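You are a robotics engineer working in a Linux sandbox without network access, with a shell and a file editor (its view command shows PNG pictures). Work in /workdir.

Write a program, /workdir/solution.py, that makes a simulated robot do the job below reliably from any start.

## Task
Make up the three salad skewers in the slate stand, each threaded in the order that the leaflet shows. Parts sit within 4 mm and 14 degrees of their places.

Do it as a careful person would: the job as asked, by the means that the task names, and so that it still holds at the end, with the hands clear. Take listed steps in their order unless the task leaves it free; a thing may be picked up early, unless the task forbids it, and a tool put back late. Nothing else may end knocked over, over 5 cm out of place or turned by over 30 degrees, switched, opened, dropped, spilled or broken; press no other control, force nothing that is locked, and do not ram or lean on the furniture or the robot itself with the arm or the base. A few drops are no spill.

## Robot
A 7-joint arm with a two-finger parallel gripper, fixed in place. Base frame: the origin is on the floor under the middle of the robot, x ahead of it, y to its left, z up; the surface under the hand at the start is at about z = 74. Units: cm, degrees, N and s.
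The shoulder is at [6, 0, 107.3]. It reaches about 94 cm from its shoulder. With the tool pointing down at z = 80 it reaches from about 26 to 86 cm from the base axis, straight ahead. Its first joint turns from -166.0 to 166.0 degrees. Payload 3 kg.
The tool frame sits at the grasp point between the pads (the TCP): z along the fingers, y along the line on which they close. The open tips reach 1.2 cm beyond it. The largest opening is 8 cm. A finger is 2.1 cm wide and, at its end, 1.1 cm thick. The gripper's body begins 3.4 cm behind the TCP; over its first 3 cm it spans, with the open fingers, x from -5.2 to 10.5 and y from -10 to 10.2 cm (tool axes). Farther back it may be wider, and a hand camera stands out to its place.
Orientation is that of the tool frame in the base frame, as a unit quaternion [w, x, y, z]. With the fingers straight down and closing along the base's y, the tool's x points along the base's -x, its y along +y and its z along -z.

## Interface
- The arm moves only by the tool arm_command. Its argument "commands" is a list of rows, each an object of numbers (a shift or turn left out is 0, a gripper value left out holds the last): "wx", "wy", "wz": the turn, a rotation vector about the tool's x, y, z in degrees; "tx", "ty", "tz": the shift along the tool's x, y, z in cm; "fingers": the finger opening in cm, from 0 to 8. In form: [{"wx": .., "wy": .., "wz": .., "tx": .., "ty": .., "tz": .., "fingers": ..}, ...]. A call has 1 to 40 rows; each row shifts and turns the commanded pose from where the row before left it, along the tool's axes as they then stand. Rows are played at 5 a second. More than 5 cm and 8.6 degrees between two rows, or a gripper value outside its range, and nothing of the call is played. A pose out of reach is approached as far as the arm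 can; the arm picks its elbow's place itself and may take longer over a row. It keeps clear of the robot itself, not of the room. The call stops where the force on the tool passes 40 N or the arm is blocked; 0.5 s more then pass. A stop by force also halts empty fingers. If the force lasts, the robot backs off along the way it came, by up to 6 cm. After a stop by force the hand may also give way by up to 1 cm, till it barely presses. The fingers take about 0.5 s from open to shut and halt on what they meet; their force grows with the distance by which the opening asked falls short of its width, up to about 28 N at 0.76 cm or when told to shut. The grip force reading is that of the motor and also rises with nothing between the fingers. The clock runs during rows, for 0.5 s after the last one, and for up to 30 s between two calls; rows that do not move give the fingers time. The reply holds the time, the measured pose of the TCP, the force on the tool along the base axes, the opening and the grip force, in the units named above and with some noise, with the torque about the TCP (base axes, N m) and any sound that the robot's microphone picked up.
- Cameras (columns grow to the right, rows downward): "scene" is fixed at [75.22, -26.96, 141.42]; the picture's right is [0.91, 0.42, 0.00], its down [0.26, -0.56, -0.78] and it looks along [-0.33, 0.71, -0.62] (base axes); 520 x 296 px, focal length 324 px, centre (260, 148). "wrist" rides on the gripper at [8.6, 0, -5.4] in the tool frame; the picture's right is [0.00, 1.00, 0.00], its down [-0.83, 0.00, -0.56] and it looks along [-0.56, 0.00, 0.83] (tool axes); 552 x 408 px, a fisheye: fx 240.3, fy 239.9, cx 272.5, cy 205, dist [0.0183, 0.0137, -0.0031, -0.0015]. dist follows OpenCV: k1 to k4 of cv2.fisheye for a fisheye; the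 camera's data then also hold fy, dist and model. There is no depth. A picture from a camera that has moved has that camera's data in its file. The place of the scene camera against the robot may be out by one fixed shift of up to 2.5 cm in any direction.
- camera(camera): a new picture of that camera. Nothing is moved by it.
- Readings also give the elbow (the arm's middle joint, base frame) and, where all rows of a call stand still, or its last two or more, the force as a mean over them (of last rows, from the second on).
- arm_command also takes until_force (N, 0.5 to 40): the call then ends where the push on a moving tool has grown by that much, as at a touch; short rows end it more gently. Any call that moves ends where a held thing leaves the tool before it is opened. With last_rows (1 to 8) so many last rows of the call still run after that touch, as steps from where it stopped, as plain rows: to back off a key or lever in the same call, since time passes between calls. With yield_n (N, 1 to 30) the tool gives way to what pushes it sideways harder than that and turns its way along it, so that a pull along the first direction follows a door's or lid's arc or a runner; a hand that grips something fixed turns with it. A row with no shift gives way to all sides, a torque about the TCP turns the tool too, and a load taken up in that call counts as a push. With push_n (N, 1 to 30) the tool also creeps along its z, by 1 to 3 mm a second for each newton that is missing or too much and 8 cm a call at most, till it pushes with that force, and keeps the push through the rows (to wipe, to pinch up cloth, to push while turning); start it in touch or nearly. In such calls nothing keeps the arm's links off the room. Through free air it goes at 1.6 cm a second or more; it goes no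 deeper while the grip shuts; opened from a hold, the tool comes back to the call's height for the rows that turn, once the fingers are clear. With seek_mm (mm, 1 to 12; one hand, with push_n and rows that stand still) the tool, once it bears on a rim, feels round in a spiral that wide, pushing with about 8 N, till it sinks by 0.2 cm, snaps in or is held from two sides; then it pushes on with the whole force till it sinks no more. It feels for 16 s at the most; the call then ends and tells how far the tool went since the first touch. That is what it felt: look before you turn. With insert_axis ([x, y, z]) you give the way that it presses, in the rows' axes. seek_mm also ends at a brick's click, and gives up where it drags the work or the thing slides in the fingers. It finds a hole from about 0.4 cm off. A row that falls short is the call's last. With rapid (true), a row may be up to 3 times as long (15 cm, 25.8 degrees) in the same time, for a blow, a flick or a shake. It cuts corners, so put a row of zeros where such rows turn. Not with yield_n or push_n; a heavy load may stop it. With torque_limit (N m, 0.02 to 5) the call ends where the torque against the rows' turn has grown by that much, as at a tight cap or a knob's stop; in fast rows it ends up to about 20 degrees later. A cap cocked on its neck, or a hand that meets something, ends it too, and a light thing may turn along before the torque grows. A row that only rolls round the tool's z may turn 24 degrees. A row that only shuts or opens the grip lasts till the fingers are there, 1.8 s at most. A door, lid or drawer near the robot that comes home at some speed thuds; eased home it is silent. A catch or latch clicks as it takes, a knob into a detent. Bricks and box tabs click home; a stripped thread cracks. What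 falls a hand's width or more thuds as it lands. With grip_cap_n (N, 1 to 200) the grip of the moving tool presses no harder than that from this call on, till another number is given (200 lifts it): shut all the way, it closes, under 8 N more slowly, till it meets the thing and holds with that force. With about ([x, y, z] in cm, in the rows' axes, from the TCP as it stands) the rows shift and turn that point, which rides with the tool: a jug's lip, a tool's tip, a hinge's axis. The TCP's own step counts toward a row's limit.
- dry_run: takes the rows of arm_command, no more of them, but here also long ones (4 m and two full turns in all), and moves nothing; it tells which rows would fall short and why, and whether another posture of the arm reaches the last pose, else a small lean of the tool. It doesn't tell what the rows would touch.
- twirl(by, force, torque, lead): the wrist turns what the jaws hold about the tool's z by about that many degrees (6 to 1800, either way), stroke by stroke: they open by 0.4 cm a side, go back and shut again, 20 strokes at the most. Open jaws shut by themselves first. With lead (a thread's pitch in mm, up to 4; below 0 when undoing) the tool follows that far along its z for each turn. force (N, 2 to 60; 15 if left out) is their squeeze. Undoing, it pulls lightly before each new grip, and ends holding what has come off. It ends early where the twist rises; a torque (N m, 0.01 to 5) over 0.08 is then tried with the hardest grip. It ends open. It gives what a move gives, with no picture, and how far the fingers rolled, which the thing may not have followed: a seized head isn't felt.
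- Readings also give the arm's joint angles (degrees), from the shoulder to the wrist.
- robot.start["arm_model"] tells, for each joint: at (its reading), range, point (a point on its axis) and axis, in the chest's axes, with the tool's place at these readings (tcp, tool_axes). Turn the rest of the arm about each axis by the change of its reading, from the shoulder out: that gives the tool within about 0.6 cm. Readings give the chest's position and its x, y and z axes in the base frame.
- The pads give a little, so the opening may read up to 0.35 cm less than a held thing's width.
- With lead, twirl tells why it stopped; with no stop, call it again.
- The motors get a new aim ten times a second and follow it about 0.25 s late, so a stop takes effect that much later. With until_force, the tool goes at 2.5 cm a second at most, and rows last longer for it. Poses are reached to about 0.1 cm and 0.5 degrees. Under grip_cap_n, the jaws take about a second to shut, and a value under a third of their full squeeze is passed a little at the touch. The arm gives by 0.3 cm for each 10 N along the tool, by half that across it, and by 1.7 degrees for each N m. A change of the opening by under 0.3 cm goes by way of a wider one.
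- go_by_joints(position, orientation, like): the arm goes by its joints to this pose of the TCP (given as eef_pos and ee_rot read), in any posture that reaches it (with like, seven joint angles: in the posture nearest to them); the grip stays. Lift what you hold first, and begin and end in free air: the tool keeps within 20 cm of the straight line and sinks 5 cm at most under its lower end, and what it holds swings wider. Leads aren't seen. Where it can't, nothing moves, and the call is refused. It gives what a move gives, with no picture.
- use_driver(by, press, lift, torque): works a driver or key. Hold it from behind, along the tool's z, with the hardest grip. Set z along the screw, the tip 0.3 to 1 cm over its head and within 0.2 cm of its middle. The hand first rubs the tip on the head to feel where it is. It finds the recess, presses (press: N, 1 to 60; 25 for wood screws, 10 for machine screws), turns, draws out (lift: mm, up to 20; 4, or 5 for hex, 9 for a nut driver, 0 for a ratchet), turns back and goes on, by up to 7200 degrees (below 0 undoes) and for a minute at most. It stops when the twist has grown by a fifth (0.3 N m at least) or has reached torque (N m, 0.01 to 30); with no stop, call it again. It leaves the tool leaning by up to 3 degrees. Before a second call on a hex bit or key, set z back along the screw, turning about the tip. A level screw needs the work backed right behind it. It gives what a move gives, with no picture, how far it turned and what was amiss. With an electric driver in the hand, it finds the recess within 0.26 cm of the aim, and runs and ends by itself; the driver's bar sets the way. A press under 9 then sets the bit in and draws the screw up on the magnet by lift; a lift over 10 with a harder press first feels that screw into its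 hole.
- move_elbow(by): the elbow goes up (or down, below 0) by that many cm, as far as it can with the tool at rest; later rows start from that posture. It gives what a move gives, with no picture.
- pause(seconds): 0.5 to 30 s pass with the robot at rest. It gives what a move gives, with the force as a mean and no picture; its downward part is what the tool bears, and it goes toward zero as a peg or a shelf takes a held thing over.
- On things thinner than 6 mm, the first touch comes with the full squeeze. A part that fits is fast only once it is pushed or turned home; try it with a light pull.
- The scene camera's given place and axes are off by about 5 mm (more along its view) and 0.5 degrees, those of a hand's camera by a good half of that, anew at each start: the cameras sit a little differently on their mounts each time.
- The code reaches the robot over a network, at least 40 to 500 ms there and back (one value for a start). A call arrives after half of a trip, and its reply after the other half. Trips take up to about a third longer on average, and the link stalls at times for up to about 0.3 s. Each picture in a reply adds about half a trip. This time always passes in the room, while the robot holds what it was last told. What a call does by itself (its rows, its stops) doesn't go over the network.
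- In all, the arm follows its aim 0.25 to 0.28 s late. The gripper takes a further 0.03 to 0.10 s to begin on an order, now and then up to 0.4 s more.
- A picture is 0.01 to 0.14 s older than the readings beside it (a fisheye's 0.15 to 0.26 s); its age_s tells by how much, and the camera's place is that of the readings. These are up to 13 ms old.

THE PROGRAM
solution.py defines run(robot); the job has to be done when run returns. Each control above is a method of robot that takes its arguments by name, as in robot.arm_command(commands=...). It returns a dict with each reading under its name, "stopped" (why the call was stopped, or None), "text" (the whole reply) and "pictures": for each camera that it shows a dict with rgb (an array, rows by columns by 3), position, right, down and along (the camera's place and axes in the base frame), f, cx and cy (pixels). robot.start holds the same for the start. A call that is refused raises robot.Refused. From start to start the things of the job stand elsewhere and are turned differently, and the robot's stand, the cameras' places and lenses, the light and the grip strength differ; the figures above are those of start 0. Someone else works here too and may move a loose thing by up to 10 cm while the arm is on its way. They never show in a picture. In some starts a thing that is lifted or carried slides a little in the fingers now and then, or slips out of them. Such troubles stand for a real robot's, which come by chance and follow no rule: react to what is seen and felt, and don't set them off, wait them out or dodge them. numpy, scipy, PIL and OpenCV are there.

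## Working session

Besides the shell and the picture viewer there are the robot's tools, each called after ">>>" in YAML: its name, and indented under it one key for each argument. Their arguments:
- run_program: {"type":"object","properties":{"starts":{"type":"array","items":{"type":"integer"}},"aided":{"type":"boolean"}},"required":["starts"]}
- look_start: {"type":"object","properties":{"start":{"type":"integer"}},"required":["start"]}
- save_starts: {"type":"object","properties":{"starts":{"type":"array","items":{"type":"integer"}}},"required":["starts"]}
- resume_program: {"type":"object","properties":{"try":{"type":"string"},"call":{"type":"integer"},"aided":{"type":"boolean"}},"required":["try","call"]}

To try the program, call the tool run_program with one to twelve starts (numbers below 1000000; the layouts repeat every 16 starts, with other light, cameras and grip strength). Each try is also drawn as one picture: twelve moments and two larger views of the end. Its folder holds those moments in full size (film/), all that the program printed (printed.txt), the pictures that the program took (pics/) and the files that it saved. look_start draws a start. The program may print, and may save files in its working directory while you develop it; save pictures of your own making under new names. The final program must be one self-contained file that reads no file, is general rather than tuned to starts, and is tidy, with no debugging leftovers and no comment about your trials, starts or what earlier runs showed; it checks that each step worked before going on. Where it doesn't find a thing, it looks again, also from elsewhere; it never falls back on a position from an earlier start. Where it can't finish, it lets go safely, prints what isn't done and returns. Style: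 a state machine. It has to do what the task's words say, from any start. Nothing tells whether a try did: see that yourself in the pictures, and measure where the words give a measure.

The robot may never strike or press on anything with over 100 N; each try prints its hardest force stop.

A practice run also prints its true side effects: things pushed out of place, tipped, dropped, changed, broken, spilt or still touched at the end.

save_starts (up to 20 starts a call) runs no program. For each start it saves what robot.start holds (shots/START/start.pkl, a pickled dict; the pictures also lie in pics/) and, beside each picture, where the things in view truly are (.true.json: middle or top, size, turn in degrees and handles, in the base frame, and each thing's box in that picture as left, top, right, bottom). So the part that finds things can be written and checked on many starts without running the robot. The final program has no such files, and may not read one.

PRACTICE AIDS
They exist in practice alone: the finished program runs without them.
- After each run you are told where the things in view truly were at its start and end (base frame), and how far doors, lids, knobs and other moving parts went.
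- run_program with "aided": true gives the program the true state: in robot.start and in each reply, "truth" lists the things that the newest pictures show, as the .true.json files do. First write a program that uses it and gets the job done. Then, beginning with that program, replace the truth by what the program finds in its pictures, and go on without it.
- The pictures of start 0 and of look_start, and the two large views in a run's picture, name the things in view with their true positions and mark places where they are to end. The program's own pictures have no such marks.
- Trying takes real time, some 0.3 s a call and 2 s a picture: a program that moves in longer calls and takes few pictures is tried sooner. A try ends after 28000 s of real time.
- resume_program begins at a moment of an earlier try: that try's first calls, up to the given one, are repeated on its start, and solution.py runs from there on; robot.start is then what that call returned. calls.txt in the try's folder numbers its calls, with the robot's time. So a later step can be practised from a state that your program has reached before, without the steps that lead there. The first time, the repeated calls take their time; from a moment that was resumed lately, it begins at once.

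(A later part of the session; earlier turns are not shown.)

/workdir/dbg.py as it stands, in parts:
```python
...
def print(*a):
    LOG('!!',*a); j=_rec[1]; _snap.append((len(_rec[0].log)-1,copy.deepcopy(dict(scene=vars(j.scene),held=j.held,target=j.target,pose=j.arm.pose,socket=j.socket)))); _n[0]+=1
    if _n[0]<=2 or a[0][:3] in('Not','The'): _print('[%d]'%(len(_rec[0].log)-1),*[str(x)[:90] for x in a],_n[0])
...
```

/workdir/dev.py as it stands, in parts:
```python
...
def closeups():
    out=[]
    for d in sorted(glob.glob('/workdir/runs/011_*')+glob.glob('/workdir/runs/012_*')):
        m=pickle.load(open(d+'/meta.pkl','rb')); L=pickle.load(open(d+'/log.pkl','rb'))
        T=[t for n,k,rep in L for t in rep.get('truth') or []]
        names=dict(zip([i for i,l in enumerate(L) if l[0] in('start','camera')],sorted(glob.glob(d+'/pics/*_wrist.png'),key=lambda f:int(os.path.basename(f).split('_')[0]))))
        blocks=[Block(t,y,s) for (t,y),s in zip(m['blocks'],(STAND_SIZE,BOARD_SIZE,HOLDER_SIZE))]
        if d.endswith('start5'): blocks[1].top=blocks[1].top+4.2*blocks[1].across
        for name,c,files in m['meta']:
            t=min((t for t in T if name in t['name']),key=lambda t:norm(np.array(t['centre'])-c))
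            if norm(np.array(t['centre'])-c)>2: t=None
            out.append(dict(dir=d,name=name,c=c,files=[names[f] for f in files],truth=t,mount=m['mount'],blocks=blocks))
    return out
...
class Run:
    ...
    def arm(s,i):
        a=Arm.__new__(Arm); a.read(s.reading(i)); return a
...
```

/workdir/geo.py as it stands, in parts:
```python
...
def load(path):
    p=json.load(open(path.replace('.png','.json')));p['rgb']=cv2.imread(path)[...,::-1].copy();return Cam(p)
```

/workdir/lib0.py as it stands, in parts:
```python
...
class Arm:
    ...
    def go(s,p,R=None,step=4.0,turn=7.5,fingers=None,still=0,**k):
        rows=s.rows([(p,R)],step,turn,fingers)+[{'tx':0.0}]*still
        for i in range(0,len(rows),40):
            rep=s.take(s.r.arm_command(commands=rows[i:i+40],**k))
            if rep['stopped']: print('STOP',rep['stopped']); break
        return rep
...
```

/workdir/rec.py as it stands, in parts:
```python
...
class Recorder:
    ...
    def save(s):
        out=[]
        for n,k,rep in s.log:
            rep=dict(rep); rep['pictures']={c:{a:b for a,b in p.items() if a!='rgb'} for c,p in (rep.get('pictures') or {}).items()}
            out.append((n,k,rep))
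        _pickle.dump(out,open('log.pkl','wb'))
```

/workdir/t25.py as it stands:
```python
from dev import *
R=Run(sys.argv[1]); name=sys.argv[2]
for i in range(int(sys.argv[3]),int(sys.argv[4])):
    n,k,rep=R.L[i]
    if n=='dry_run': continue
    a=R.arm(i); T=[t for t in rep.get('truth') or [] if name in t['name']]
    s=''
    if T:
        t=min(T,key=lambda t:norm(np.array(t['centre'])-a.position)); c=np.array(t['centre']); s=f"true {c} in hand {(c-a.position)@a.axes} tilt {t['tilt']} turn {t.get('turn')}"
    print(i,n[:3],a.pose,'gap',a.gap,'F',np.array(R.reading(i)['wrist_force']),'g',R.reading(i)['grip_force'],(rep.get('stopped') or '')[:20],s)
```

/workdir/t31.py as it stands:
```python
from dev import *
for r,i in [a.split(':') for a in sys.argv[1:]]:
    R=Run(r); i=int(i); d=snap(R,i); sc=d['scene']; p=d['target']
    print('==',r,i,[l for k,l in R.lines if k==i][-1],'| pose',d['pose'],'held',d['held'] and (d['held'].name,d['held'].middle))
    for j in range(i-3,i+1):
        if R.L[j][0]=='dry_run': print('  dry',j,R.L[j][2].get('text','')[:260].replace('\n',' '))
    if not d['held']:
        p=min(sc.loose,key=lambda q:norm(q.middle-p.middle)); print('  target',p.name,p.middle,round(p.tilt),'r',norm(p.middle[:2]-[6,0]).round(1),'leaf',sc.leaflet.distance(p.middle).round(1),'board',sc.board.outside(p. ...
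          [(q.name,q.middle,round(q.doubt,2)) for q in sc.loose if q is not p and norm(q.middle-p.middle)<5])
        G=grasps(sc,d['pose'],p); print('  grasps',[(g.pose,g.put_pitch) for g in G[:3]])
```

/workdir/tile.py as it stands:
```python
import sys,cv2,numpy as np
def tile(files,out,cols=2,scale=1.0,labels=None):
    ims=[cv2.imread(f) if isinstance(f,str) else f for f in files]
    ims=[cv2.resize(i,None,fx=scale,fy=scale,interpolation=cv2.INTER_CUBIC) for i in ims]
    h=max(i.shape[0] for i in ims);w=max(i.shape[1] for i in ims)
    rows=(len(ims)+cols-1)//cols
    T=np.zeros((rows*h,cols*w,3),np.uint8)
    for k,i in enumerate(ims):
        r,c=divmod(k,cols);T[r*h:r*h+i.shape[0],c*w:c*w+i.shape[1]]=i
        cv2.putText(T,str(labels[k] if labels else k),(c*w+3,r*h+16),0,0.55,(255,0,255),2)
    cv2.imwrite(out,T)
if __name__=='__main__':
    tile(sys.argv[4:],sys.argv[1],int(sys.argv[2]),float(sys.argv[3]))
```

View /workdir/runs/025_start100/film.png

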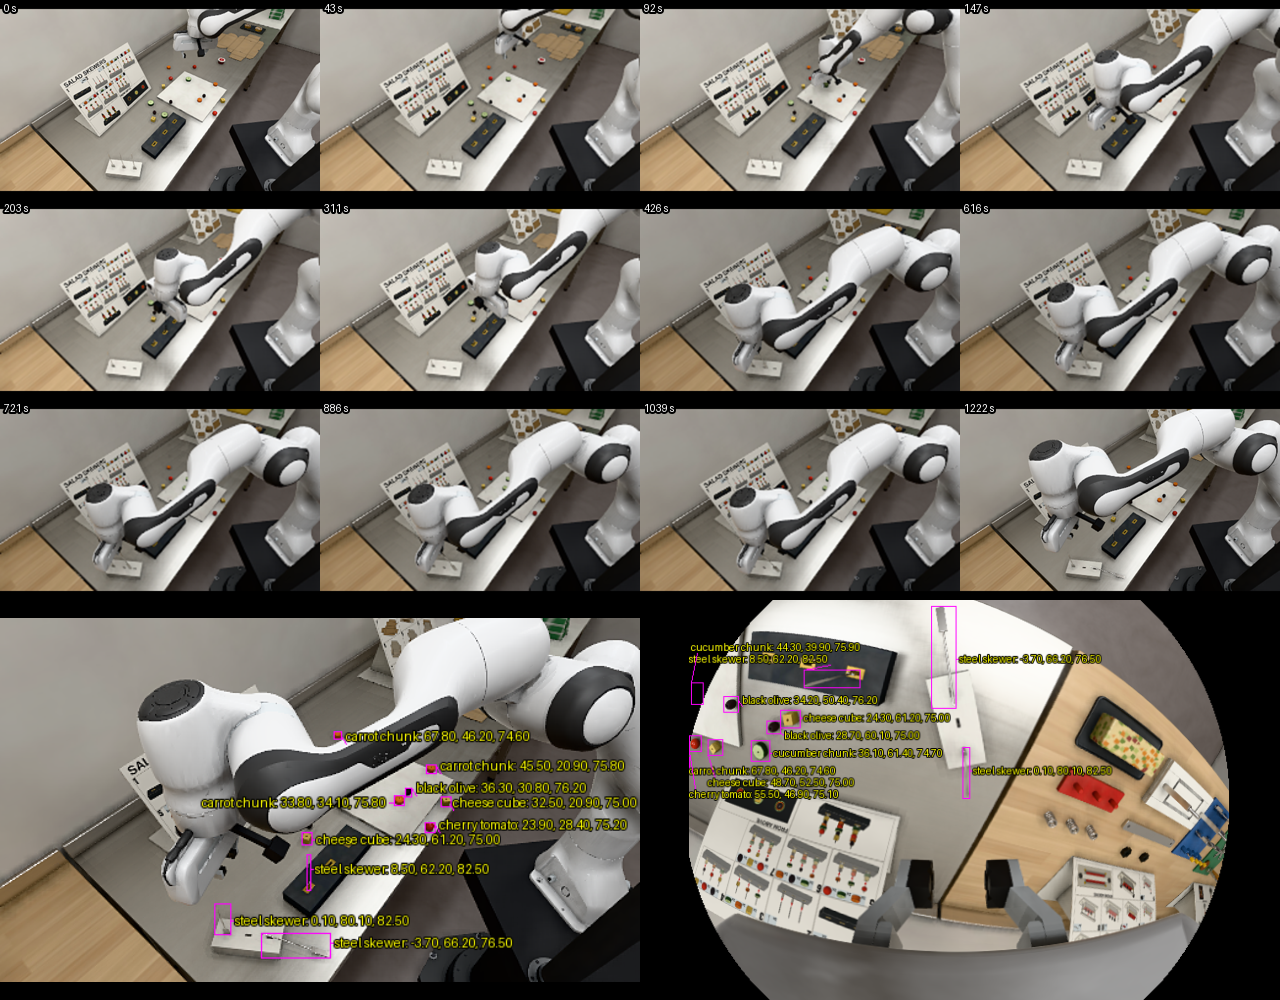

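```bash
cd /workdir; df -h . | tail -1; sed -i "s#glob.glob(d+'/pics/\*_wrist.png'),key=lambda f:int(os.path.basename(f).split('_')\[0\]))))\$#glob.glob(d+'/pi[cx]*/*_wrist.png'),key=lambda f:int(os.path.basename(f).split('_')[0]))))#" dev.py; grep -n 'pi\[cx' dev.py | cut -c1-120
cat > keep.sh <<'E'
for d in runs/*/pics; do [ -d $d ] && mv $d ${d%pics}pix; done; true
E
python t25.py 025_start100 xx 104 134 | cut -c1-150; python t31.py 025_start115:193 025_start115:448 025_start111:500; grep -h 'piece carrot' -A1 runs/019_start35/dbg.txt | cut -c1-100
```

```text
/dev/vda        252G  1.7G   80G   3% /
19:        names=dict(zip([i for i,l in enumerate(L) if l[0] in('start','camera')],sorted(glob.glob(d+'/pi[cx]*/*_wrist.
47:        s.files=dict(zip(idx,sorted(glob.glob(d+'/pi[cx]*/*_wrist.png'),key=lambda f:int(os.path.basename(f).split('_
104 cam [ 0.27 76.73 94.38 41.33 -0.15] gap 7.95 F [-0.9 -0.2 -0.1] g 0.1  
106 arm [ -2.26  76.02  94.57 166.56  -0.34] gap 7.95 F [0.2 0.3 0.5] g 0.1  
107 cam [ -2.26  76.02  94.57 166.56  -0.34] gap 7.95 F [0.2 0.3 0.5] g 0.1  
109 arm [ -0.85  75.47  92.33 245.     0.  ] gap 2.06 F [ 0.4 -0.6  0.8] g 0.1  
110 arm [ -0.96  75.6   92.36 245.     0.  ] gap 2.06 F [0.1 0.2 0.7] g 0.0  
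111 arm [ -1.05  75.71  88.3  245.     0.  ] gap 2.06 F [ 0.2 -0.1  0.5] g 0.1  
112 arm [ -0.98  75.59  88.33 245.     0.  ] gap 2.06 F [-0.1  1.1  0. ] g 0.0  
113 arm [ -0.98  75.59  88.33 245.     0.  ] gap 0.21 F [0.5 0.4 0. ] g 25.8  
114 arm [ -0.99  75.57  93.27 245.     0.  ] gap 0.16 F [ 0.4  0.2 -1. ] g 25.7  
115 mov [ -1.02  75.52  93.36 245.     0.  ] gap 0.16 F [ 0.1 -0.6 -0.5] g 26.0  
117 arm [ 14.04  56.63  96.52 123.79   0.05] gap 0.16 F [ 0.2 -1.  -0.4] g 26.0  
118 cam [ 14.04  56.63  96.52 123.79   0.05] gap 0.16 F [ 0.2 -1.  -0.4] g 26.0  
119 arm [ 14.43  56.41  92.26 123.79   0.1 ] gap 0.16 F [-0.4  0.   4.8] g 26.1  
120 arm [ 14.23  56.52  92.23 123.95   0.15] gap 0.16 F [ 0.6 -0.3  6.6] g 25.6  
121 arm [ 14.22  56.46  92.28 123.89   0.36] gap 0.16 F [0.8 1.4 8.7] g 26.1  
122 arm [ 14.3   56.43  92.15 123.79   0.26] gap 0.16 F [-0.6  0.2 12.2] g 26.2  
123 arm [ 14.3   56.34  92.04 123.95   0.32] gap 0.16 F [ 0.  -0.6 12.3] g 25.5  
124 arm [ 14.16  56.36  92.01 123.95   0.32] gap 0.16 F [ 0.4  1.1 13. ] g 25.8  
125 arm [ 14.03  56.25  91.74 123.95   0.37] gap 0.23 F [0.  0.  0.3] g 26.2 stopped in row 4: th 
126 arm [ 14.04  56.22  91.69 123.9   -0.05] gap 0.23 F [ 0.6 -0.5  0.5] g 25.7 stopped in row 3: th 
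127 arm [ 14.05  56.24  92.01 123.9   -0.05] gap 0.23 F [ 0.   1.2 -0.8] g 25.5  
128 arm [ 14.09  56.55  92.03 123.38  -0.42] gap 0.23 F [-0.4 -0.8 -0.2] g 25.8  
129 arm [ 14.23  56.73  92.04 123.38  -0.42] gap 0.23 F [ 0.  -0.7 -0.5] g 25.7  
130 arm [ 14.22  56.72  92.05 123.38  -0.42] gap 0.23 F [ 0.   0.8 -0.3] g 26.4  
131 arm [ 14.11  56.66  92.03 123.44  -0.36] gap 0.23 F [-0.1 -0.9 -0.5] g 25.6  
132 arm [ 14.11  56.66  91.71 123.38  -0.42] gap 0.23 F [0.2 0.4 0.4] g 26.6 stopped in row 4: th 
133 arm [ 14.01  56.72  91.72 123.38  -0.42] gap 0.23 F [ 0.9 -1.   0. ] g 25.6 stopped in row 3: th 
== 025_start115 193 !! take_piece: no free way for the arm | pose [ 61.54  58.46  81.95 210.5   -9.88] held None
  dry 191 every row is in reach
  target carrot [66.08 62.53 74.65] 0 r 86.7 leaf 5.2 board 11.5 stand 31.1 []
  grasps []
== 025_start115 448 !! take_piece: no free way for the arm | pose [ 61.59  58.36  81.68 210.13 -10.07] held None
  dry 446 every row is in reach
  target carrot [66.07 62.55 74.65] 0 r 86.7 leaf 5.2 board 11.6 stand 31.1 []
  grasps []
== 025_start111 500 !! take_piece: the fingers met something beside the tomato | pose [58.42 40.64 77.41 44.96 -5.04] held None
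  target tomato [58.69 40.91 75.15] 0 r 66.7 leaf 23.9 board 6.1 stand 33.2 [('tomato', array([58.55, 37.32, 75.  ]), np.float64(0.5)), ('tomato', array([60.72, 42.54, 75.  ]), np.float64(0.37))]
  grasps [(array([58.43, 40.65, 75.48, 45.  , -5.  ]), np.float64(nan)), (array([58.41, 40.63, 75.35, 45.  ,  0.  ]), np.float64(nan)), (array([ 58.45,  40.67,  75.51,  45.  , -10.  ]), np.float64(nan))]
[206 p39] piece carrot [66.07 62.35 74.65] 0.00 2 1.43
[208 p39] grasp [65.97 61.99 75.7  75.   30.  ] 3.80 30.00
--
[225 p42] piece carrot [52.54 27.84 75.85] 0.00 2 2.00
[227 p42] grasp [52.61 27.86 76.65 15.   -5.  ] 3.80 nan
--
[435 p84] piece carrot [53.31 36.97 75.85] 0.00 2 2.00
[438 p84] grasp [ 53.36  36.92  76.65 -45.    -5.  ] 3.80 nan
--
[460 p90] piece carrot [24.79 46.39 74.65] 0.00 2 2.00
[462 p90] grasp [24.79 46.39 75.35 75.    0.  ] 3.80 nan
```

```bash
cd /workdir; python - <<'E'
from dev import *
R=Run('025_start100')
for i in (114,117,119,125,126,132,133): print(i,R.L[i][1].keys(),len(R.L[i][1]['commands']),R.L[i][2]['stopped'],'|',R.L[i][2]['text'][:200].replace('\n',' '))
R=Run('025_start111')
for i in (498,499,500,511,512,513): print(i,R.arm(i).pose,R.L[i][2]['wrist_force'],R.L[i][2]['stopped'])
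E
python t25.py 025_start100 xx 134 160 | cut -c1-150
```

```text
114 dict_keys(['commands']) 7 None | clock: 166.2 eef_pos: [-0.99, 75.57, 93.27] ee_rot: [0.0, 0.843, 0.537, 0.0] wrist_force: [0.4, 0.2, -1.0] mean force: [-0.01, -0.05, 0.08] torque: [-0.02, 0.01, -0.02] finger_gap: 0.16 grip_force: 25
117 dict_keys(['commands']) 26 None | clock: 173.4 eef_pos: [14.04, 56.63, 96.52] ee_rot: [0.001, 0.882, -0.471, -0.001] wrist_force: [0.2, -1.0, -0.4] mean force: [-0.01, 0.46, -0.6] torque: [0.01, 0.01, 0.02] finger_gap: 0.16 grip_force
119 dict_keys(['commands']) 8 None | clock: 175.9 eef_pos: [14.43, 56.41, 92.26] ee_rot: [0.0, 0.882, -0.471, -0.001] wrist_force: [-0.4, 0.0, 4.8] mean force: [0.17, 0.06, 4.15] torque: [0.01, 0.01, 0.02] finger_gap: 0.16 grip_force: 26
125 dict_keys(['commands', 'until_force']) 22 stopped in row 4: the force on the tool changed by as much as was asked; the commanded pose now lies on the row's line, as far along as the tool got | clock: 181.5 eef_pos: [14.03, 56.25, 91.74] ee_rot: [-0.005, 0.883, -0.47, -0.001] wrist_force: [0.0, 0.0, 0.3] torque: [-0.03, -0.03, -0.03] finger_gap: 0.23 grip_force: 26.2 joint angles: [82.4, 15.
126 dict_keys(['commands', 'until_force']) 21 stopped in row 3: the force on the tool changed by as much as was asked; the commanded pose now lies on the row's line, as far along as the tool got | clock: 182.7 eef_pos: [14.04, 56.22, 91.69] ee_rot: [-0.001, 0.882, -0.47, 0.001] wrist_force: [0.6, -0.5, 0.5] torque: [0.03, -0.02, -0.01] finger_gap: 0.23 grip_force: 25.7 joint angles: [82.3, 15.3
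132 dict_keys(['commands', 'until_force']) 22 stopped in row 4: the force on the tool changed by as much as was asked; the commanded pose now lies on the row's line, as far along as the tool got | clock: 188.9 eef_pos: [14.11, 56.66, 91.71] ee_rot: [0.004, 0.88, -0.474, 0.002] wrist_force: [0.2, 0.4, 0.4] torque: [-0.02, 0.01, 0.0] finger_gap: 0.23 grip_force: 26.6 joint angles: [82.2, 16.1, -0
133 dict_keys(['commands', 'until_force']) 20 stopped in row 3: the force on the tool changed by as much as was asked; the commanded pose now lies on the row's line, as far along as the tool got | clock: 190.0 eef_pos: [14.01, 56.72, 91.72] ee_rot: [0.004, 0.88, -0.474, 0.002] wrist_force: [0.9, -1.0, 0.0] torque: [0.03, -0.03, 0.04] finger_gap: 0.23 grip_force: 25.6 joint angles: [82.2, 16.1, 
134 arm [ 14.02  56.7   92.02 123.38   0.05] gap 0.23 F [-0.2  0.  -0.8] g 25.8  
135 arm [ 14.33  56.38  92.08 123.95  -0.42] gap 0.23 F [ 0.6 -0.6 -1.1] g 25.4  
136 arm [ 14.35  56.49  92.01 123.95  -0.42] gap 0.23 F [ 0.2  0.2 -0.2] g 25.8  
137 arm [ 14.37  56.48  91.69 123.95  -0.42] gap 0.23 F [0.3 0.  0.8] g 26.2 stopped in row 4: th 
138 arm [ 14.47  56.5   91.69 123.95  -0.42] gap 0.23 F [-0.6 -0.5  0.3] g 26.0 stopped in row 2: th 
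139 arm [ 14.38  56.5   92.07 123.95  -0.3 ] gap 0.23 F [ 0.5  0.9 -0.3] g 26.3  
140 arm [ 14.16  56.44  92.06 123.95   0.  ] gap 0.23 F [-0.5  0.1  0.2] g 25.6  
141 arm [ 14.05  56.34  92.06 123.95   0.  ] gap 0.23 F [-0.2 -0.2  0.4] g 25.9  
142 arm [ 14.17  56.42  91.93 123.95   0.  ] gap 0.23 F [-0.1 -0.1 -0.8] g 26.4  
143 arm [ 14.07  56.45  92.07 123.95   0.  ] gap 0.23 F [ 0.5 -0.4 -0.1] g 26.2  
144 arm [ 14.06  56.35  92.06 123.95   0.  ] gap 0.23 F [0.3 0.  0.7] g 25.9  
145 arm [ 14.17  56.34  91.94 123.95   0.  ] gap 0.23 F [-0.1 -0.4  0.2] g 26.2  
146 arm [ 14.07  56.48  92.05 123.95   0.  ] gap 0.23 F [0.4 0.  0. ] g 25.9  
147 arm [ 14.17  56.35  92.08 123.95   0.  ] gap 0.23 F [0.2 0.1 1.1] g 25.7  
148 arm [ 14.17  56.25  91.7  123.95   0.  ] gap 0.23 F [0.  0.5 0.8] g 26.1 stopped in row 4: th 
149 arm [ 14.16  56.37  91.72 123.95   0.  ] gap 0.23 F [0.4 0.1 0.8] g 26.6 stopped in row 2: th 
150 arm [ 14.16  56.36  92.02 123.95   0.  ] gap 0.23 F [-0.8  0.4  0.5] g 25.8  
151 arm [ 14.38  56.53  92.02 123.95   0.  ] gap 0.23 F [-0.7  0.3 -0.4] g 25.9  
152 arm [ 14.4   56.56  91.69 123.95   0.  ] gap 0.23 F [ 0.1 -0.7 -0.2] g 26.4 stopped in row 4: th 
153 arm [ 14.4   56.58  91.69 123.95   0.  ] gap 0.23 F [-0.4  1.   1.4] g 26.1 stopped in row 3: th 
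154 arm [ 14.38  56.57  91.93 123.95   0.  ] gap 0.23 F [-0.3 -0.8 -0.5] g 25.9  
155 arm [ 14.01  56.59  92.02 123.38  -0.42] gap 0.23 F [ 0.6  0.2 -0.7] g 25.8  
156 arm [ 14.    56.68  91.98 123.38  -0.42] gap 0.23 F [-0.6  0.4 -0.1] g 25.8  
157 arm [ 14.1   56.56  92.13 123.38  -0.42] gap 0.23 F [-0.5 -0.8 -0.4] g 25.8  
158 arm [ 14.01  56.69  92.09 123.38  -0.42] gap 0.23 F [ 0.1 -0.6 -0.2] g 25.9  
159 arm [ 13.99  56.59  92.   123.38  -0.42] gap 0.23 F [0.2 0.2 0.2] g 26.2  Traceback (most recent call last):
  File "<stdin>", line 5, in <module>
KeyError: 'wrist_force'
```

View /workdir/runs/025_start111/film.png

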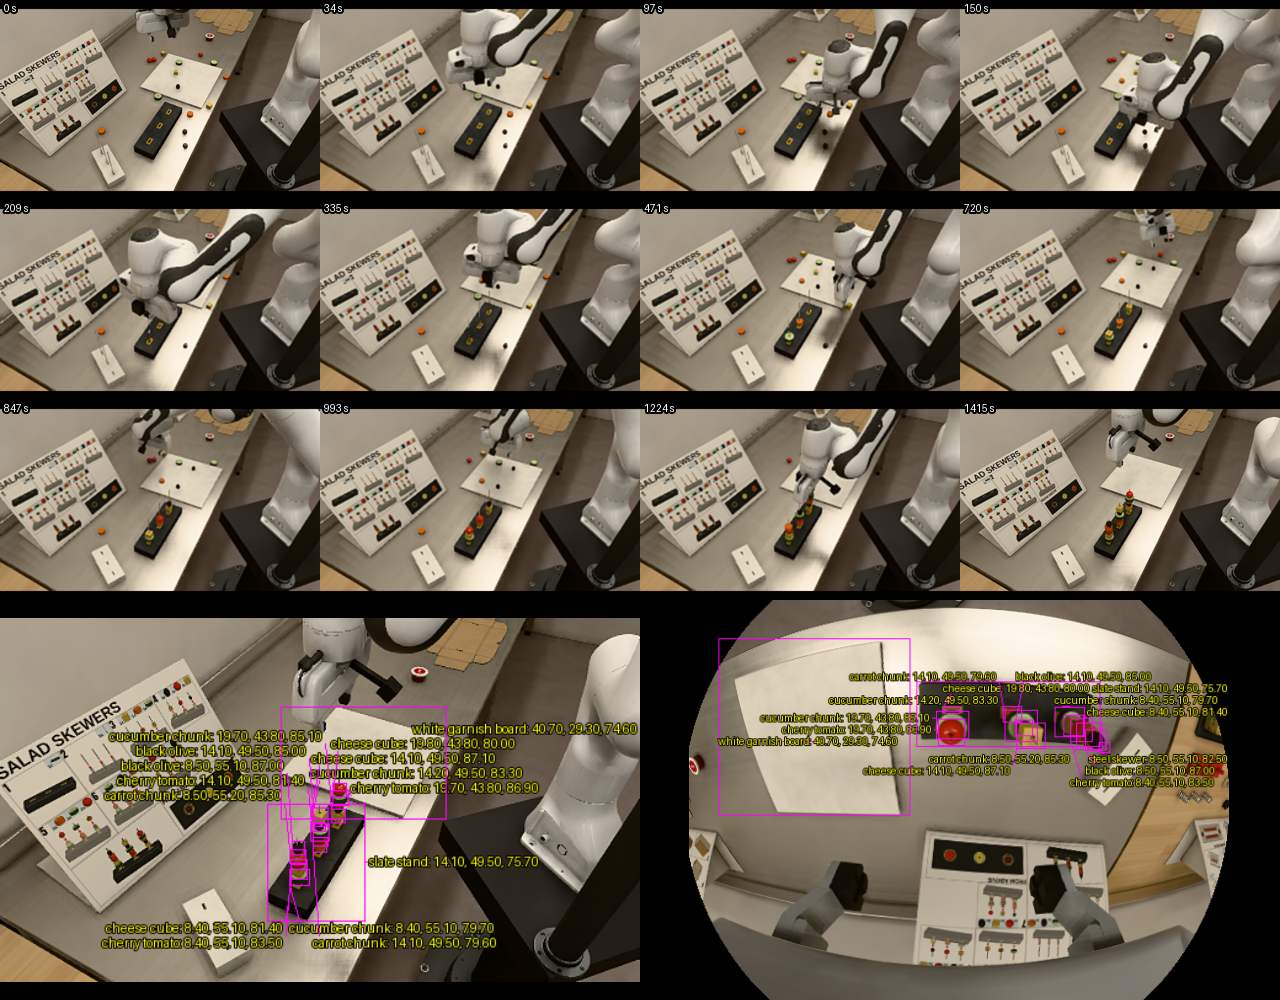

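>>> save_starts:
  starts: [100,101,102,103,104,105,106,107,108,109,110,111,112,113,114,115,116,117,118,119]

```text
shots/100: start.pkl, pics/000_scene.true.json, pics/000_wrist.true.json
shots/101: start.pkl, pics/000_scene.true.json, pics/000_wrist.true.json
shots/102: start.pkl, pics/000_scene.true.json, pics/000_wrist.true.json
shots/103: start.pkl, pics/000_scene.true.json, pics/000_wrist.true.json
shots/104: start.pkl, pics/000_scene.true.json, pics/000_wrist.true.json
shots/105: start.pkl, pics/000_scene.true.json, pics/000_wrist.true.json
shots/106: start.pkl, pics/000_scene.true.json, pics/000_wrist.true.json
shots/107: start.pkl, pics/000_scene.true.json, pics/000_wrist.true.json
shots/108: start.pkl, pics/000_scene.true.json, pics/000_wrist.true.json
shots/109: start.pkl, pics/000_scene.true.json, pics/000_wrist.true.json
shots/110: start.pkl, pics/000_scene.true.json, pics/000_wrist.true.json
shots/111: start.pkl, pics/000_scene.true.json, pics/000_wrist.true.json
shots/112: start.pkl, pics/000_scene.true.json, pics/000_wrist.true.json
shots/113: start.pkl, pics/000_scene.true.json, pics/000_wrist.true.json
shots/114: start.pkl, pics/000_scene.true.json, pics/000_wrist.true.json
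shots/115: start.pkl, pics/000_scene.true.json, pics/000_wrist.true.json
shots/116: start.pkl, pics/000_scene.true.json, pics/000_wrist.true.json
shots/117: start.pkl, pics/000_scene.true.json, pics/000_wrist.true.json
shots/118: start.pkl, pics/000_scene.true.json, pics/000_wrist.true.json
shots/119: start.pkl, pics/000_scene.true.json, pics/000_wrist.true.json
```

```bash
cd /workdir; ls shots | wc -l; python - <<'E'
import cv2,numpy as np
ims=[cv2.resize(cv2.imread(f'shots/{s}/pics/000_wrist.png'),(368,272),interpolation=cv2.INTER_AREA) for s in range(100,120)]
for s,I in zip(range(100,120),ims): cv2.putText(I,str(s),(5,20),0,.6,(0,255,255),2)
cv2.imwrite('v/o.png',np.vstack([np.hstack(ims[i:i+5]) for i in range(0,20,5)]))
E
```

```text
42
```

View /workdir/v/o.png

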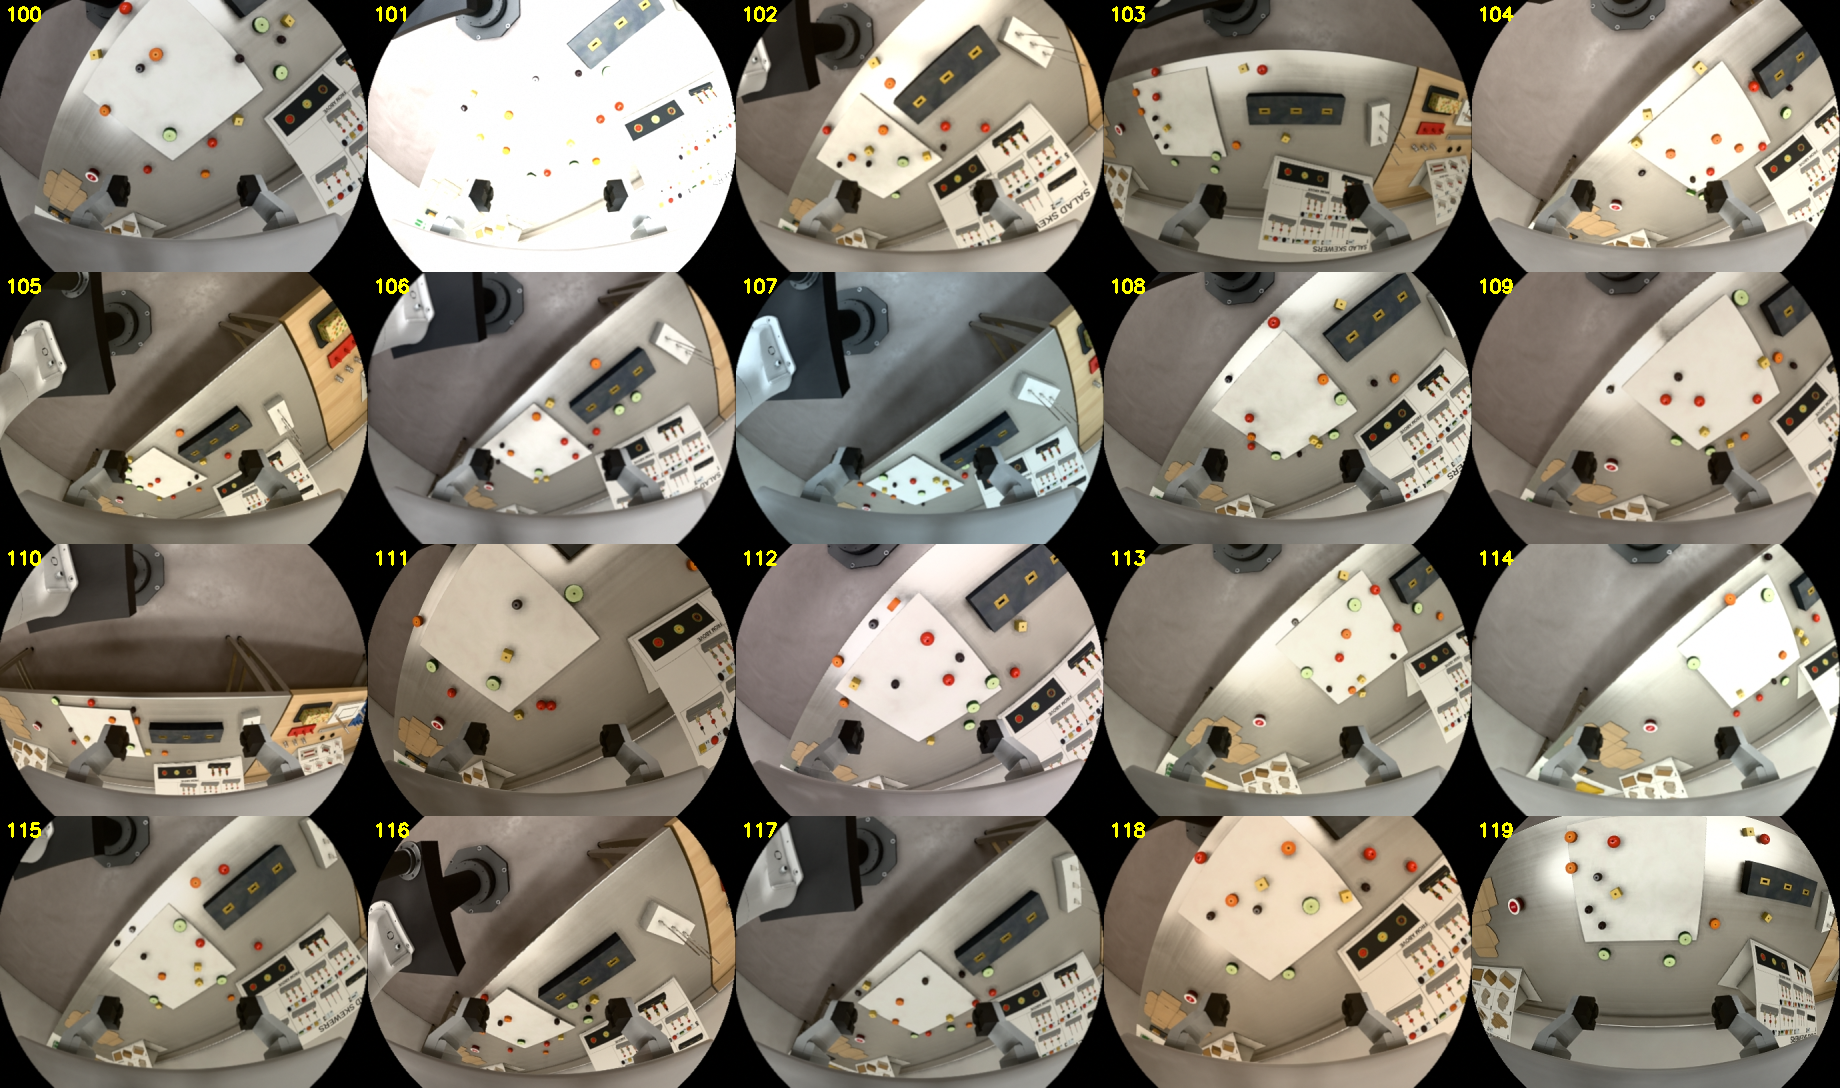

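>>> save_starts:
  starts: [200,201,202,203,204,205,206,207,208,209,210,211,212,213,214,215,216,217,218,219]

```text
shots/200: start.pkl, pics/000_scene.true.json, pics/000_wrist.true.json
shots/201: start.pkl, pics/000_scene.true.json, pics/000_wrist.true.json
shots/202: start.pkl, pics/000_scene.true.json, pics/000_wrist.true.json
shots/203: start.pkl, pics/000_scene.true.json, pics/000_wrist.true.json
shots/204: start.pkl, pics/000_scene.true.json, pics/000_wrist.true.json
shots/205: start.pkl, pics/000_scene.true.json, pics/000_wrist.true.json
shots/206: start.pkl, pics/000_scene.true.json, pics/000_wrist.true.json
shots/207: start.pkl, pics/000_scene.true.json, pics/000_wrist.true.json
shots/208: start.pkl, pics/000_scene.true.json, pics/000_wrist.true.json
shots/209: start.pkl, pics/000_scene.true.json, pics/000_wrist.true.json
shots/210: start.pkl, pics/000_scene.true.json, pics/000_wrist.true.json
shots/211: start.pkl, pics/000_scene.true.json, pics/000_wrist.true.json
shots/212: start.pkl, pics/000_scene.true.json, pics/000_wrist.true.json
shots/213: start.pkl, pics/000_scene.true.json, pics/000_wrist.true.json
shots/214: start.pkl, pics/000_scene.true.json, pics/000_wrist.true.json
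shots/215: start.pkl, pics/000_scene.true.json, pics/000_wrist.true.json
shots/216: start.pkl, pics/000_scene.true.json, pics/000_wrist.true.json
shots/217: start.pkl, pics/000_scene.true.json, pics/000_wrist.true.json
shots/218: start.pkl, pics/000_scene.true.json, pics/000_wrist.true.json
shots/219: start.pkl, pics/000_scene.true.json, pics/000_wrist.true.json
```

>>> save_starts:
  starts: [220,221,222,223,224,225,226,227,228,229,230,231,232,233,234,235,236,237,238,239]

```text
shots/220: start.pkl, pics/000_scene.true.json, pics/000_wrist.true.json
shots/221: start.pkl, pics/000_scene.true.json, pics/000_wrist.true.json
shots/222: start.pkl, pics/000_scene.true.json, pics/000_wrist.true.json
shots/223: start.pkl, pics/000_scene.true.json, pics/000_wrist.true.json
shots/224: start.pkl, pics/000_scene.true.json, pics/000_wrist.true.json
shots/225: start.pkl, pics/000_scene.true.json, pics/000_wrist.true.json
shots/226: start.pkl, pics/000_scene.true.json, pics/000_wrist.true.json
shots/227: start.pkl, pics/000_scene.true.json, pics/000_wrist.true.json
shots/228: start.pkl, pics/000_scene.true.json, pics/000_wrist.true.json
shots/229: start.pkl, pics/000_scene.true.json, pics/000_wrist.true.json
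shots/230: start.pkl, pics/000_scene.true.json, pics/000_wrist.true.json
shots/231: start.pkl, pics/000_scene.true.json, pics/000_wrist.true.json
shots/232: start.pkl, pics/000_scene.true.json, pics/000_wrist.true.json
shots/233: start.pkl, pics/000_scene.true.json, pics/000_wrist.true.json
shots/234: start.pkl, pics/000_scene.true.json, pics/000_wrist.true.json
shots/235: start.pkl, pics/000_scene.true.json, pics/000_wrist.true.json
shots/236: start.pkl, pics/000_scene.true.json, pics/000_wrist.true.json
shots/237: start.pkl, pics/000_scene.true.json, pics/000_wrist.true.json
shots/238: start.pkl, pics/000_scene.true.json, pics/000_wrist.true.json
shots/239: start.pkl, pics/000_scene.true.json, pics/000_wrist.true.json
```

>>> save_starts:
  starts: [240,241,242,243,244,245,246,247,248,249,250,251,252,253,254,255,256,257,258,259]

```text
shots/240: start.pkl, pics/000_scene.true.json, pics/000_wrist.true.json
shots/241: start.pkl, pics/000_scene.true.json, pics/000_wrist.true.json
shots/242: start.pkl, pics/000_scene.true.json, pics/000_wrist.true.json
shots/243: start.pkl, pics/000_scene.true.json, pics/000_wrist.true.json
shots/244: start.pkl, pics/000_scene.true.json, pics/000_wrist.true.json
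shots/245: start.pkl, pics/000_scene.true.json, pics/000_wrist.true.json
shots/246: start.pkl, pics/000_scene.true.json, pics/000_wrist.true.json
shots/247: start.pkl, pics/000_scene.true.json, pics/000_wrist.true.json
shots/248: start.pkl, pics/000_scene.true.json, pics/000_wrist.true.json
shots/249: start.pkl, pics/000_scene.true.json, pics/000_wrist.true.json
shots/250: start.pkl, pics/000_scene.true.json, pics/000_wrist.true.json
shots/251: start.pkl, pics/000_scene.true.json, pics/000_wrist.true.json
shots/252: start.pkl, pics/000_scene.true.json, pics/000_wrist.true.json
shots/253: start.pkl, pics/000_scene.true.json, pics/000_wrist.true.json
shots/254: start.pkl, pics/000_scene.true.json, pics/000_wrist.true.json
shots/255: start.pkl, pics/000_scene.true.json, pics/000_wrist.true.json
shots/256: start.pkl, pics/000_scene.true.json, pics/000_wrist.true.json
shots/257: start.pkl, pics/000_scene.true.json, pics/000_wrist.true.json
shots/258: start.pkl, pics/000_scene.true.json, pics/000_wrist.true.json
shots/259: start.pkl, pics/000_scene.true.json, pics/000_wrist.true.json
```

>>> save_starts:
  starts: [260,261,262,263,264,265,266,267,268,269,270,271,272,273,274,275,276,277,278,279]

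```text
shots/260: start.pkl, pics/000_scene.true.json, pics/000_wrist.true.json
shots/261: start.pkl, pics/000_scene.true.json, pics/000_wrist.true.json
shots/262: start.pkl, pics/000_scene.true.json, pics/000_wrist.true.json
shots/263: start.pkl, pics/000_scene.true.json, pics/000_wrist.true.json
shots/264: start.pkl, pics/000_scene.true.json, pics/000_wrist.true.json
shots/265: start.pkl, pics/000_scene.true.json, pics/000_wrist.true.json
shots/266: start.pkl, pics/000_scene.true.json, pics/000_wrist.true.json
shots/267: start.pkl, pics/000_scene.true.json, pics/000_wrist.true.json
shots/268: start.pkl, pics/000_scene.true.json, pics/000_wrist.true.json
shots/269: start.pkl, pics/000_scene.true.json, pics/000_wrist.true.json
shots/270: start.pkl, pics/000_scene.true.json, pics/000_wrist.true.json
shots/271: start.pkl, pics/000_scene.true.json, pics/000_wrist.true.json
shots/272: start.pkl, pics/000_scene.true.json, pics/000_wrist.true.json
shots/273: start.pkl, pics/000_scene.true.json, pics/000_wrist.true.json
shots/274: start.pkl, pics/000_scene.true.json, pics/000_wrist.true.json
shots/275: start.pkl, pics/000_scene.true.json, pics/000_wrist.true.json
shots/276: start.pkl, pics/000_scene.true.json, pics/000_wrist.true.json
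shots/277: start.pkl, pics/000_scene.true.json, pics/000_wrist.true.json
shots/278: start.pkl, pics/000_scene.true.json, pics/000_wrist.true.json
shots/279: start.pkl, pics/000_scene.true.json, pics/000_wrist.true.json
```

>>> save_starts:
  starts: [280,281,282,283,284,285,286,287,288,289,290,291,292,293,294,295,296,297,298,299]

```text
shots/280: start.pkl, pics/000_scene.true.json, pics/000_wrist.true.json
shots/281: start.pkl, pics/000_scene.true.json, pics/000_wrist.true.json
shots/282: start.pkl, pics/000_scene.true.json, pics/000_wrist.true.json
shots/283: start.pkl, pics/000_scene.true.json, pics/000_wrist.true.json
shots/284: start.pkl, pics/000_scene.true.json, pics/000_wrist.true.json
shots/285: start.pkl, pics/000_scene.true.json, pics/000_wrist.true.json
shots/286: start.pkl, pics/000_scene.true.json, pics/000_wrist.true.json
shots/287: start.pkl, pics/000_scene.true.json, pics/000_wrist.true.json
shots/288: start.pkl, pics/000_scene.true.json, pics/000_wrist.true.json
shots/289: start.pkl, pics/000_scene.true.json, pics/000_wrist.true.json
shots/290: start.pkl, pics/000_scene.true.json, pics/000_wrist.true.json
shots/291: start.pkl, pics/000_scene.true.json, pics/000_wrist.true.json
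shots/292: start.pkl, pics/000_scene.true.json, pics/000_wrist.true.json
shots/293: start.pkl, pics/000_scene.true.json, pics/000_wrist.true.json
shots/294: start.pkl, pics/000_scene.true.json, pics/000_wrist.true.json
shots/295: start.pkl, pics/000_scene.true.json, pics/000_wrist.true.json
shots/296: start.pkl, pics/000_scene.true.json, pics/000_wrist.true.json
shots/297: start.pkl, pics/000_scene.true.json, pics/000_wrist.true.json
shots/298: start.pkl, pics/000_scene.true.json, pics/000_wrist.true.json
shots/299: start.pkl, pics/000_scene.true.json, pics/000_wrist.true.json
```

>>> save_starts:
  starts: [300,301,302,303,304,305,306,307,308,309,310,311,312,313,314,315,316,317,318,319]

```text
shots/300: start.pkl, pics/000_scene.true.json, pics/000_wrist.true.json
shots/301: start.pkl, pics/000_scene.true.json, pics/000_wrist.true.json
shots/302: start.pkl, pics/000_scene.true.json, pics/000_wrist.true.json
shots/303: start.pkl, pics/000_scene.true.json, pics/000_wrist.true.json
shots/304: start.pkl, pics/000_scene.true.json, pics/000_wrist.true.json
shots/305: start.pkl, pics/000_scene.true.json, pics/000_wrist.true.json
shots/306: start.pkl, pics/000_scene.true.json, pics/000_wrist.true.json
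shots/307: start.pkl, pics/000_scene.true.json, pics/000_wrist.true.json
shots/308: start.pkl, pics/000_scene.true.json, pics/000_wrist.true.json
shots/309: start.pkl, pics/000_scene.true.json, pics/000_wrist.true.json
shots/310: start.pkl, pics/000_scene.true.json, pics/000_wrist.true.json
shots/311: start.pkl, pics/000_scene.true.json, pics/000_wrist.true.json
shots/312: start.pkl, pics/000_scene.true.json, pics/000_wrist.true.json
shots/313: start.pkl, pics/000_scene.true.json, pics/000_wrist.true.json
shots/314: start.pkl, pics/000_scene.true.json, pics/000_wrist.true.json
shots/315: start.pkl, pics/000_scene.true.json, pics/000_wrist.true.json
shots/316: start.pkl, pics/000_scene.true.json, pics/000_wrist.true.json
shots/317: start.pkl, pics/000_scene.true.json, pics/000_wrist.true.json
shots/318: start.pkl, pics/000_scene.true.json, pics/000_wrist.true.json
shots/319: start.pkl, pics/000_scene.true.json, pics/000_wrist.true.json
```

```bash
cd /workdir; cat > t54.py <<'E'
import cv2,numpy as np,glob,os
rows=[]
for d in glob.glob('shots/*'):
    s=int(os.path.basename(d)); r=[s]
    for cam in('wrist','scene'):
        I=cv2.imread(f'{d}/pics/000_{cam}.png')[...,::-1].astype(float)
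        J=I[40:290,100:450] if cam=='wrist' else I
        r+=[np.median(J.mean(-1)),(J.min(-1)>250).mean()]
        if cam=='wrist':
            b=I[375:400,230:320].reshape(-1,3).mean(0); r+=[*b, (I[375:400,230:320].mean(-1)-cv2.GaussianBlur(I.mean(-1),(0,0),2)[375:400,230:320]).std()]
    rows.append(r)
R=np.array(sorted(rows,key=lambda r:-r[4])); np.save('/tmp/light.npy',R)
np.set_printoptions(precision=2,suppress=True,linewidth=150)
print(len(R)); print('start med sat  body r g b  noise | scene med sat'); print(R[:16]); print(R[-8:]); print(np.percentile(R[:,1:],[0,5,25,50,75,95,100],axis=0))
E
python t54.py
```

```text
162
start med sat  body r g b  noise | scene med sat
[[101.   254.67   0.85 253.75 253.45 253.1    2.57 157.67   0.01]
 [114.   165.67   0.2  173.98 174.12 162.84  10.74 148.67   0.  ]
 [225.   190.67   0.01 185.26 169.79 157.9    0.83 136.67   0.  ]
 [263.   183.     0.   185.93 167.18 150.89   7.31 148.33   0.  ]
 [  0.   157.33   0.   170.98 164.94 153.27   2.49 146.33   0.  ]
 [212.   181.67   0.01 170.79 163.49 149.66   8.73 135.67   0.  ]
 [285.   131.67   0.   170.49 161.49 144.51  18.21 149.67   0.  ]
 [220.   165.67   0.   160.05 159.11 148.42  12.05 144.33   0.  ]
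 [229.   170.67   0.02 170.26 157.2  136.87   9.41 143.     0.  ]
 [294.   160.     0.23 165.35 157.06 145.16   9.69 123.33   0.  ]
 [284.   158.67   0.   158.51 154.71 148.09   6.59 151.     0.  ]
 [264.   135.33   0.   166.41 153.93 138.52  15.34 130.33   0.  ]
 [305.   107.     0.   156.96 153.12 143.15   4.84 135.67   0.  ]
 [316.   117.33   0.   171.18 152.2  125.53  14.79 131.     0.  ]
 [246.   126.67   0.   150.85 151.15 143.45   0.73 144.33   0.  ]
 [258.   137.33   0.   163.54 149.91 140.73   0.75 135.     0.  ]]
[[233.   123.67   0.   107.49  98.42  89.55   7.42 119.33   0.  ]
 [  7.   134.     0.   105.47  97.84  87.14   7.88 126.67   0.  ]
 [293.   128.     0.    98.54  97.56  92.08   5.65 120.33   0.  ]
 [280.   117.     0.   108.23  97.3   85.75   4.9  117.     0.  ]
 [111.   120.67   0.   105.7   96.44  84.84   1.97 100.     0.  ]
 [206.   147.     0.   104.59  96.26  94.54   0.72 116.67   0.01]
 [281.   135.33   0.    98.46  94.94  89.98   3.46 129.33   0.  ]
 [273.   102.67   0.    99.53  91.62  75.56   7.06 121.33   0.  ]]
[[ 69.67   0.    98.46  91.62  75.56   0.65 100.     0.  ]
 [ 91.05   0.   105.48  98.9   88.02   0.69 116.67   0.  ]
 [118.83   0.   116.75 113.51 102.82   0.81 123.42   0.  ]
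 [135.17   0.   126.32 122.49 114.04   4.31 131.83   0.  ]
 [149.58   0.   140.73 133.56 126.39   7.06 139.67   0.  ]
 [180.47   0.04 170.07 157.19 145.13  11.36 153.58   0.01]
 [254.67   0.85 253.75 253.45 253.1   18.21 180.     0.13]]
```

```bash
cd /workdir; python - <<'E'
import cv2,numpy as np
R=np.load('/tmp/light.npy'); np.set_printoptions(precision=2,suppress=True,linewidth=150)
print(R[np.argsort(-R[:,2])[:14]][:,[0,1,2,4,7,8]])
cast=R[:,5]/R[:,3]; o=np.argsort(cast); print('cast',R[o[:5],0],cast[o[:5]],R[o[-5:],0],cast[o[-5:]])
g=R[:,4]/(R[:,3]+R[:,5])*2; o2=np.argsort(g); print('green',R[o2[:3],0],g[o2[:3]],R[o2[-3:],0],g[o2[-3:]])
o3=np.argsort(R[:,1]); print('dark',R[o3[:6],0],R[o3[:6],1])
sel=[101,114,294,int(R[np.argsort(-R[:,2])[3],0]),int(R[np.argsort(-R[:,2])[4],0]),int(R[o[0],0]),int(R[o[-1],0]),int(R[o3[0],0])]
ims=[cv2.imread(f'shots/{s}/pics/000_wrist.png') for s in sel]
for s,I in zip(sel,ims): cv2.putText(I,str(s),(5,20),0,.6,(0,255,255),2)
ims.append(cv2.copyMakeBorder(cv2.imread('shots/101/pics/000_scene.png'),56,56,16,16,0))
cv2.imwrite('v/o.png',np.vstack([np.hstack(ims[i:i+3]) for i in range(0,9,3)]))
E
```

```text
[[101.   254.67   0.85 253.45 157.67   0.01]
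 [294.   160.     0.23 157.06 123.33   0.  ]
 [114.   165.67   0.2  174.12 148.67   0.  ]
 [295.   181.33   0.11 133.75 162.     0.01]
 [  4.   132.33   0.05 136.7  125.67   0.  ]
 [270.   211.     0.05 143.14 137.33   0.  ]
 [102.   164.33   0.05 132.18 122.33   0.  ]
 [ 12.   123.33   0.04 123.99 122.67   0.  ]
 [104.   176.67   0.04 144.56 146.33   0.01]
 [234.   138.     0.03 124.77 130.33   0.  ]
 [203.   133.33   0.03 125.87 112.     0.  ]
 [ 51.   159.33   0.03 142.98 150.33   0.  ]
 [232.   135.     0.03 115.06 150.     0.01]
 [259.   155.     0.03 123.59 126.33   0.  ]]
cast [ 15. 239. 316. 256. 273.] [0.68 0.73 0.73 0.74 0.76] [318. 236. 272. 235. 107.] [1.02 1.04 1.04 1.08 1.13]
green [206. 288. 240.] [0.97 0.97 0.97] [273. 282. 296.] [1.05 1.05 1.06]
dark [ 35. 290. 307. 309.  15. 110.] [69.67 78.67 79.67 81.33 82.17 88.  ]
```

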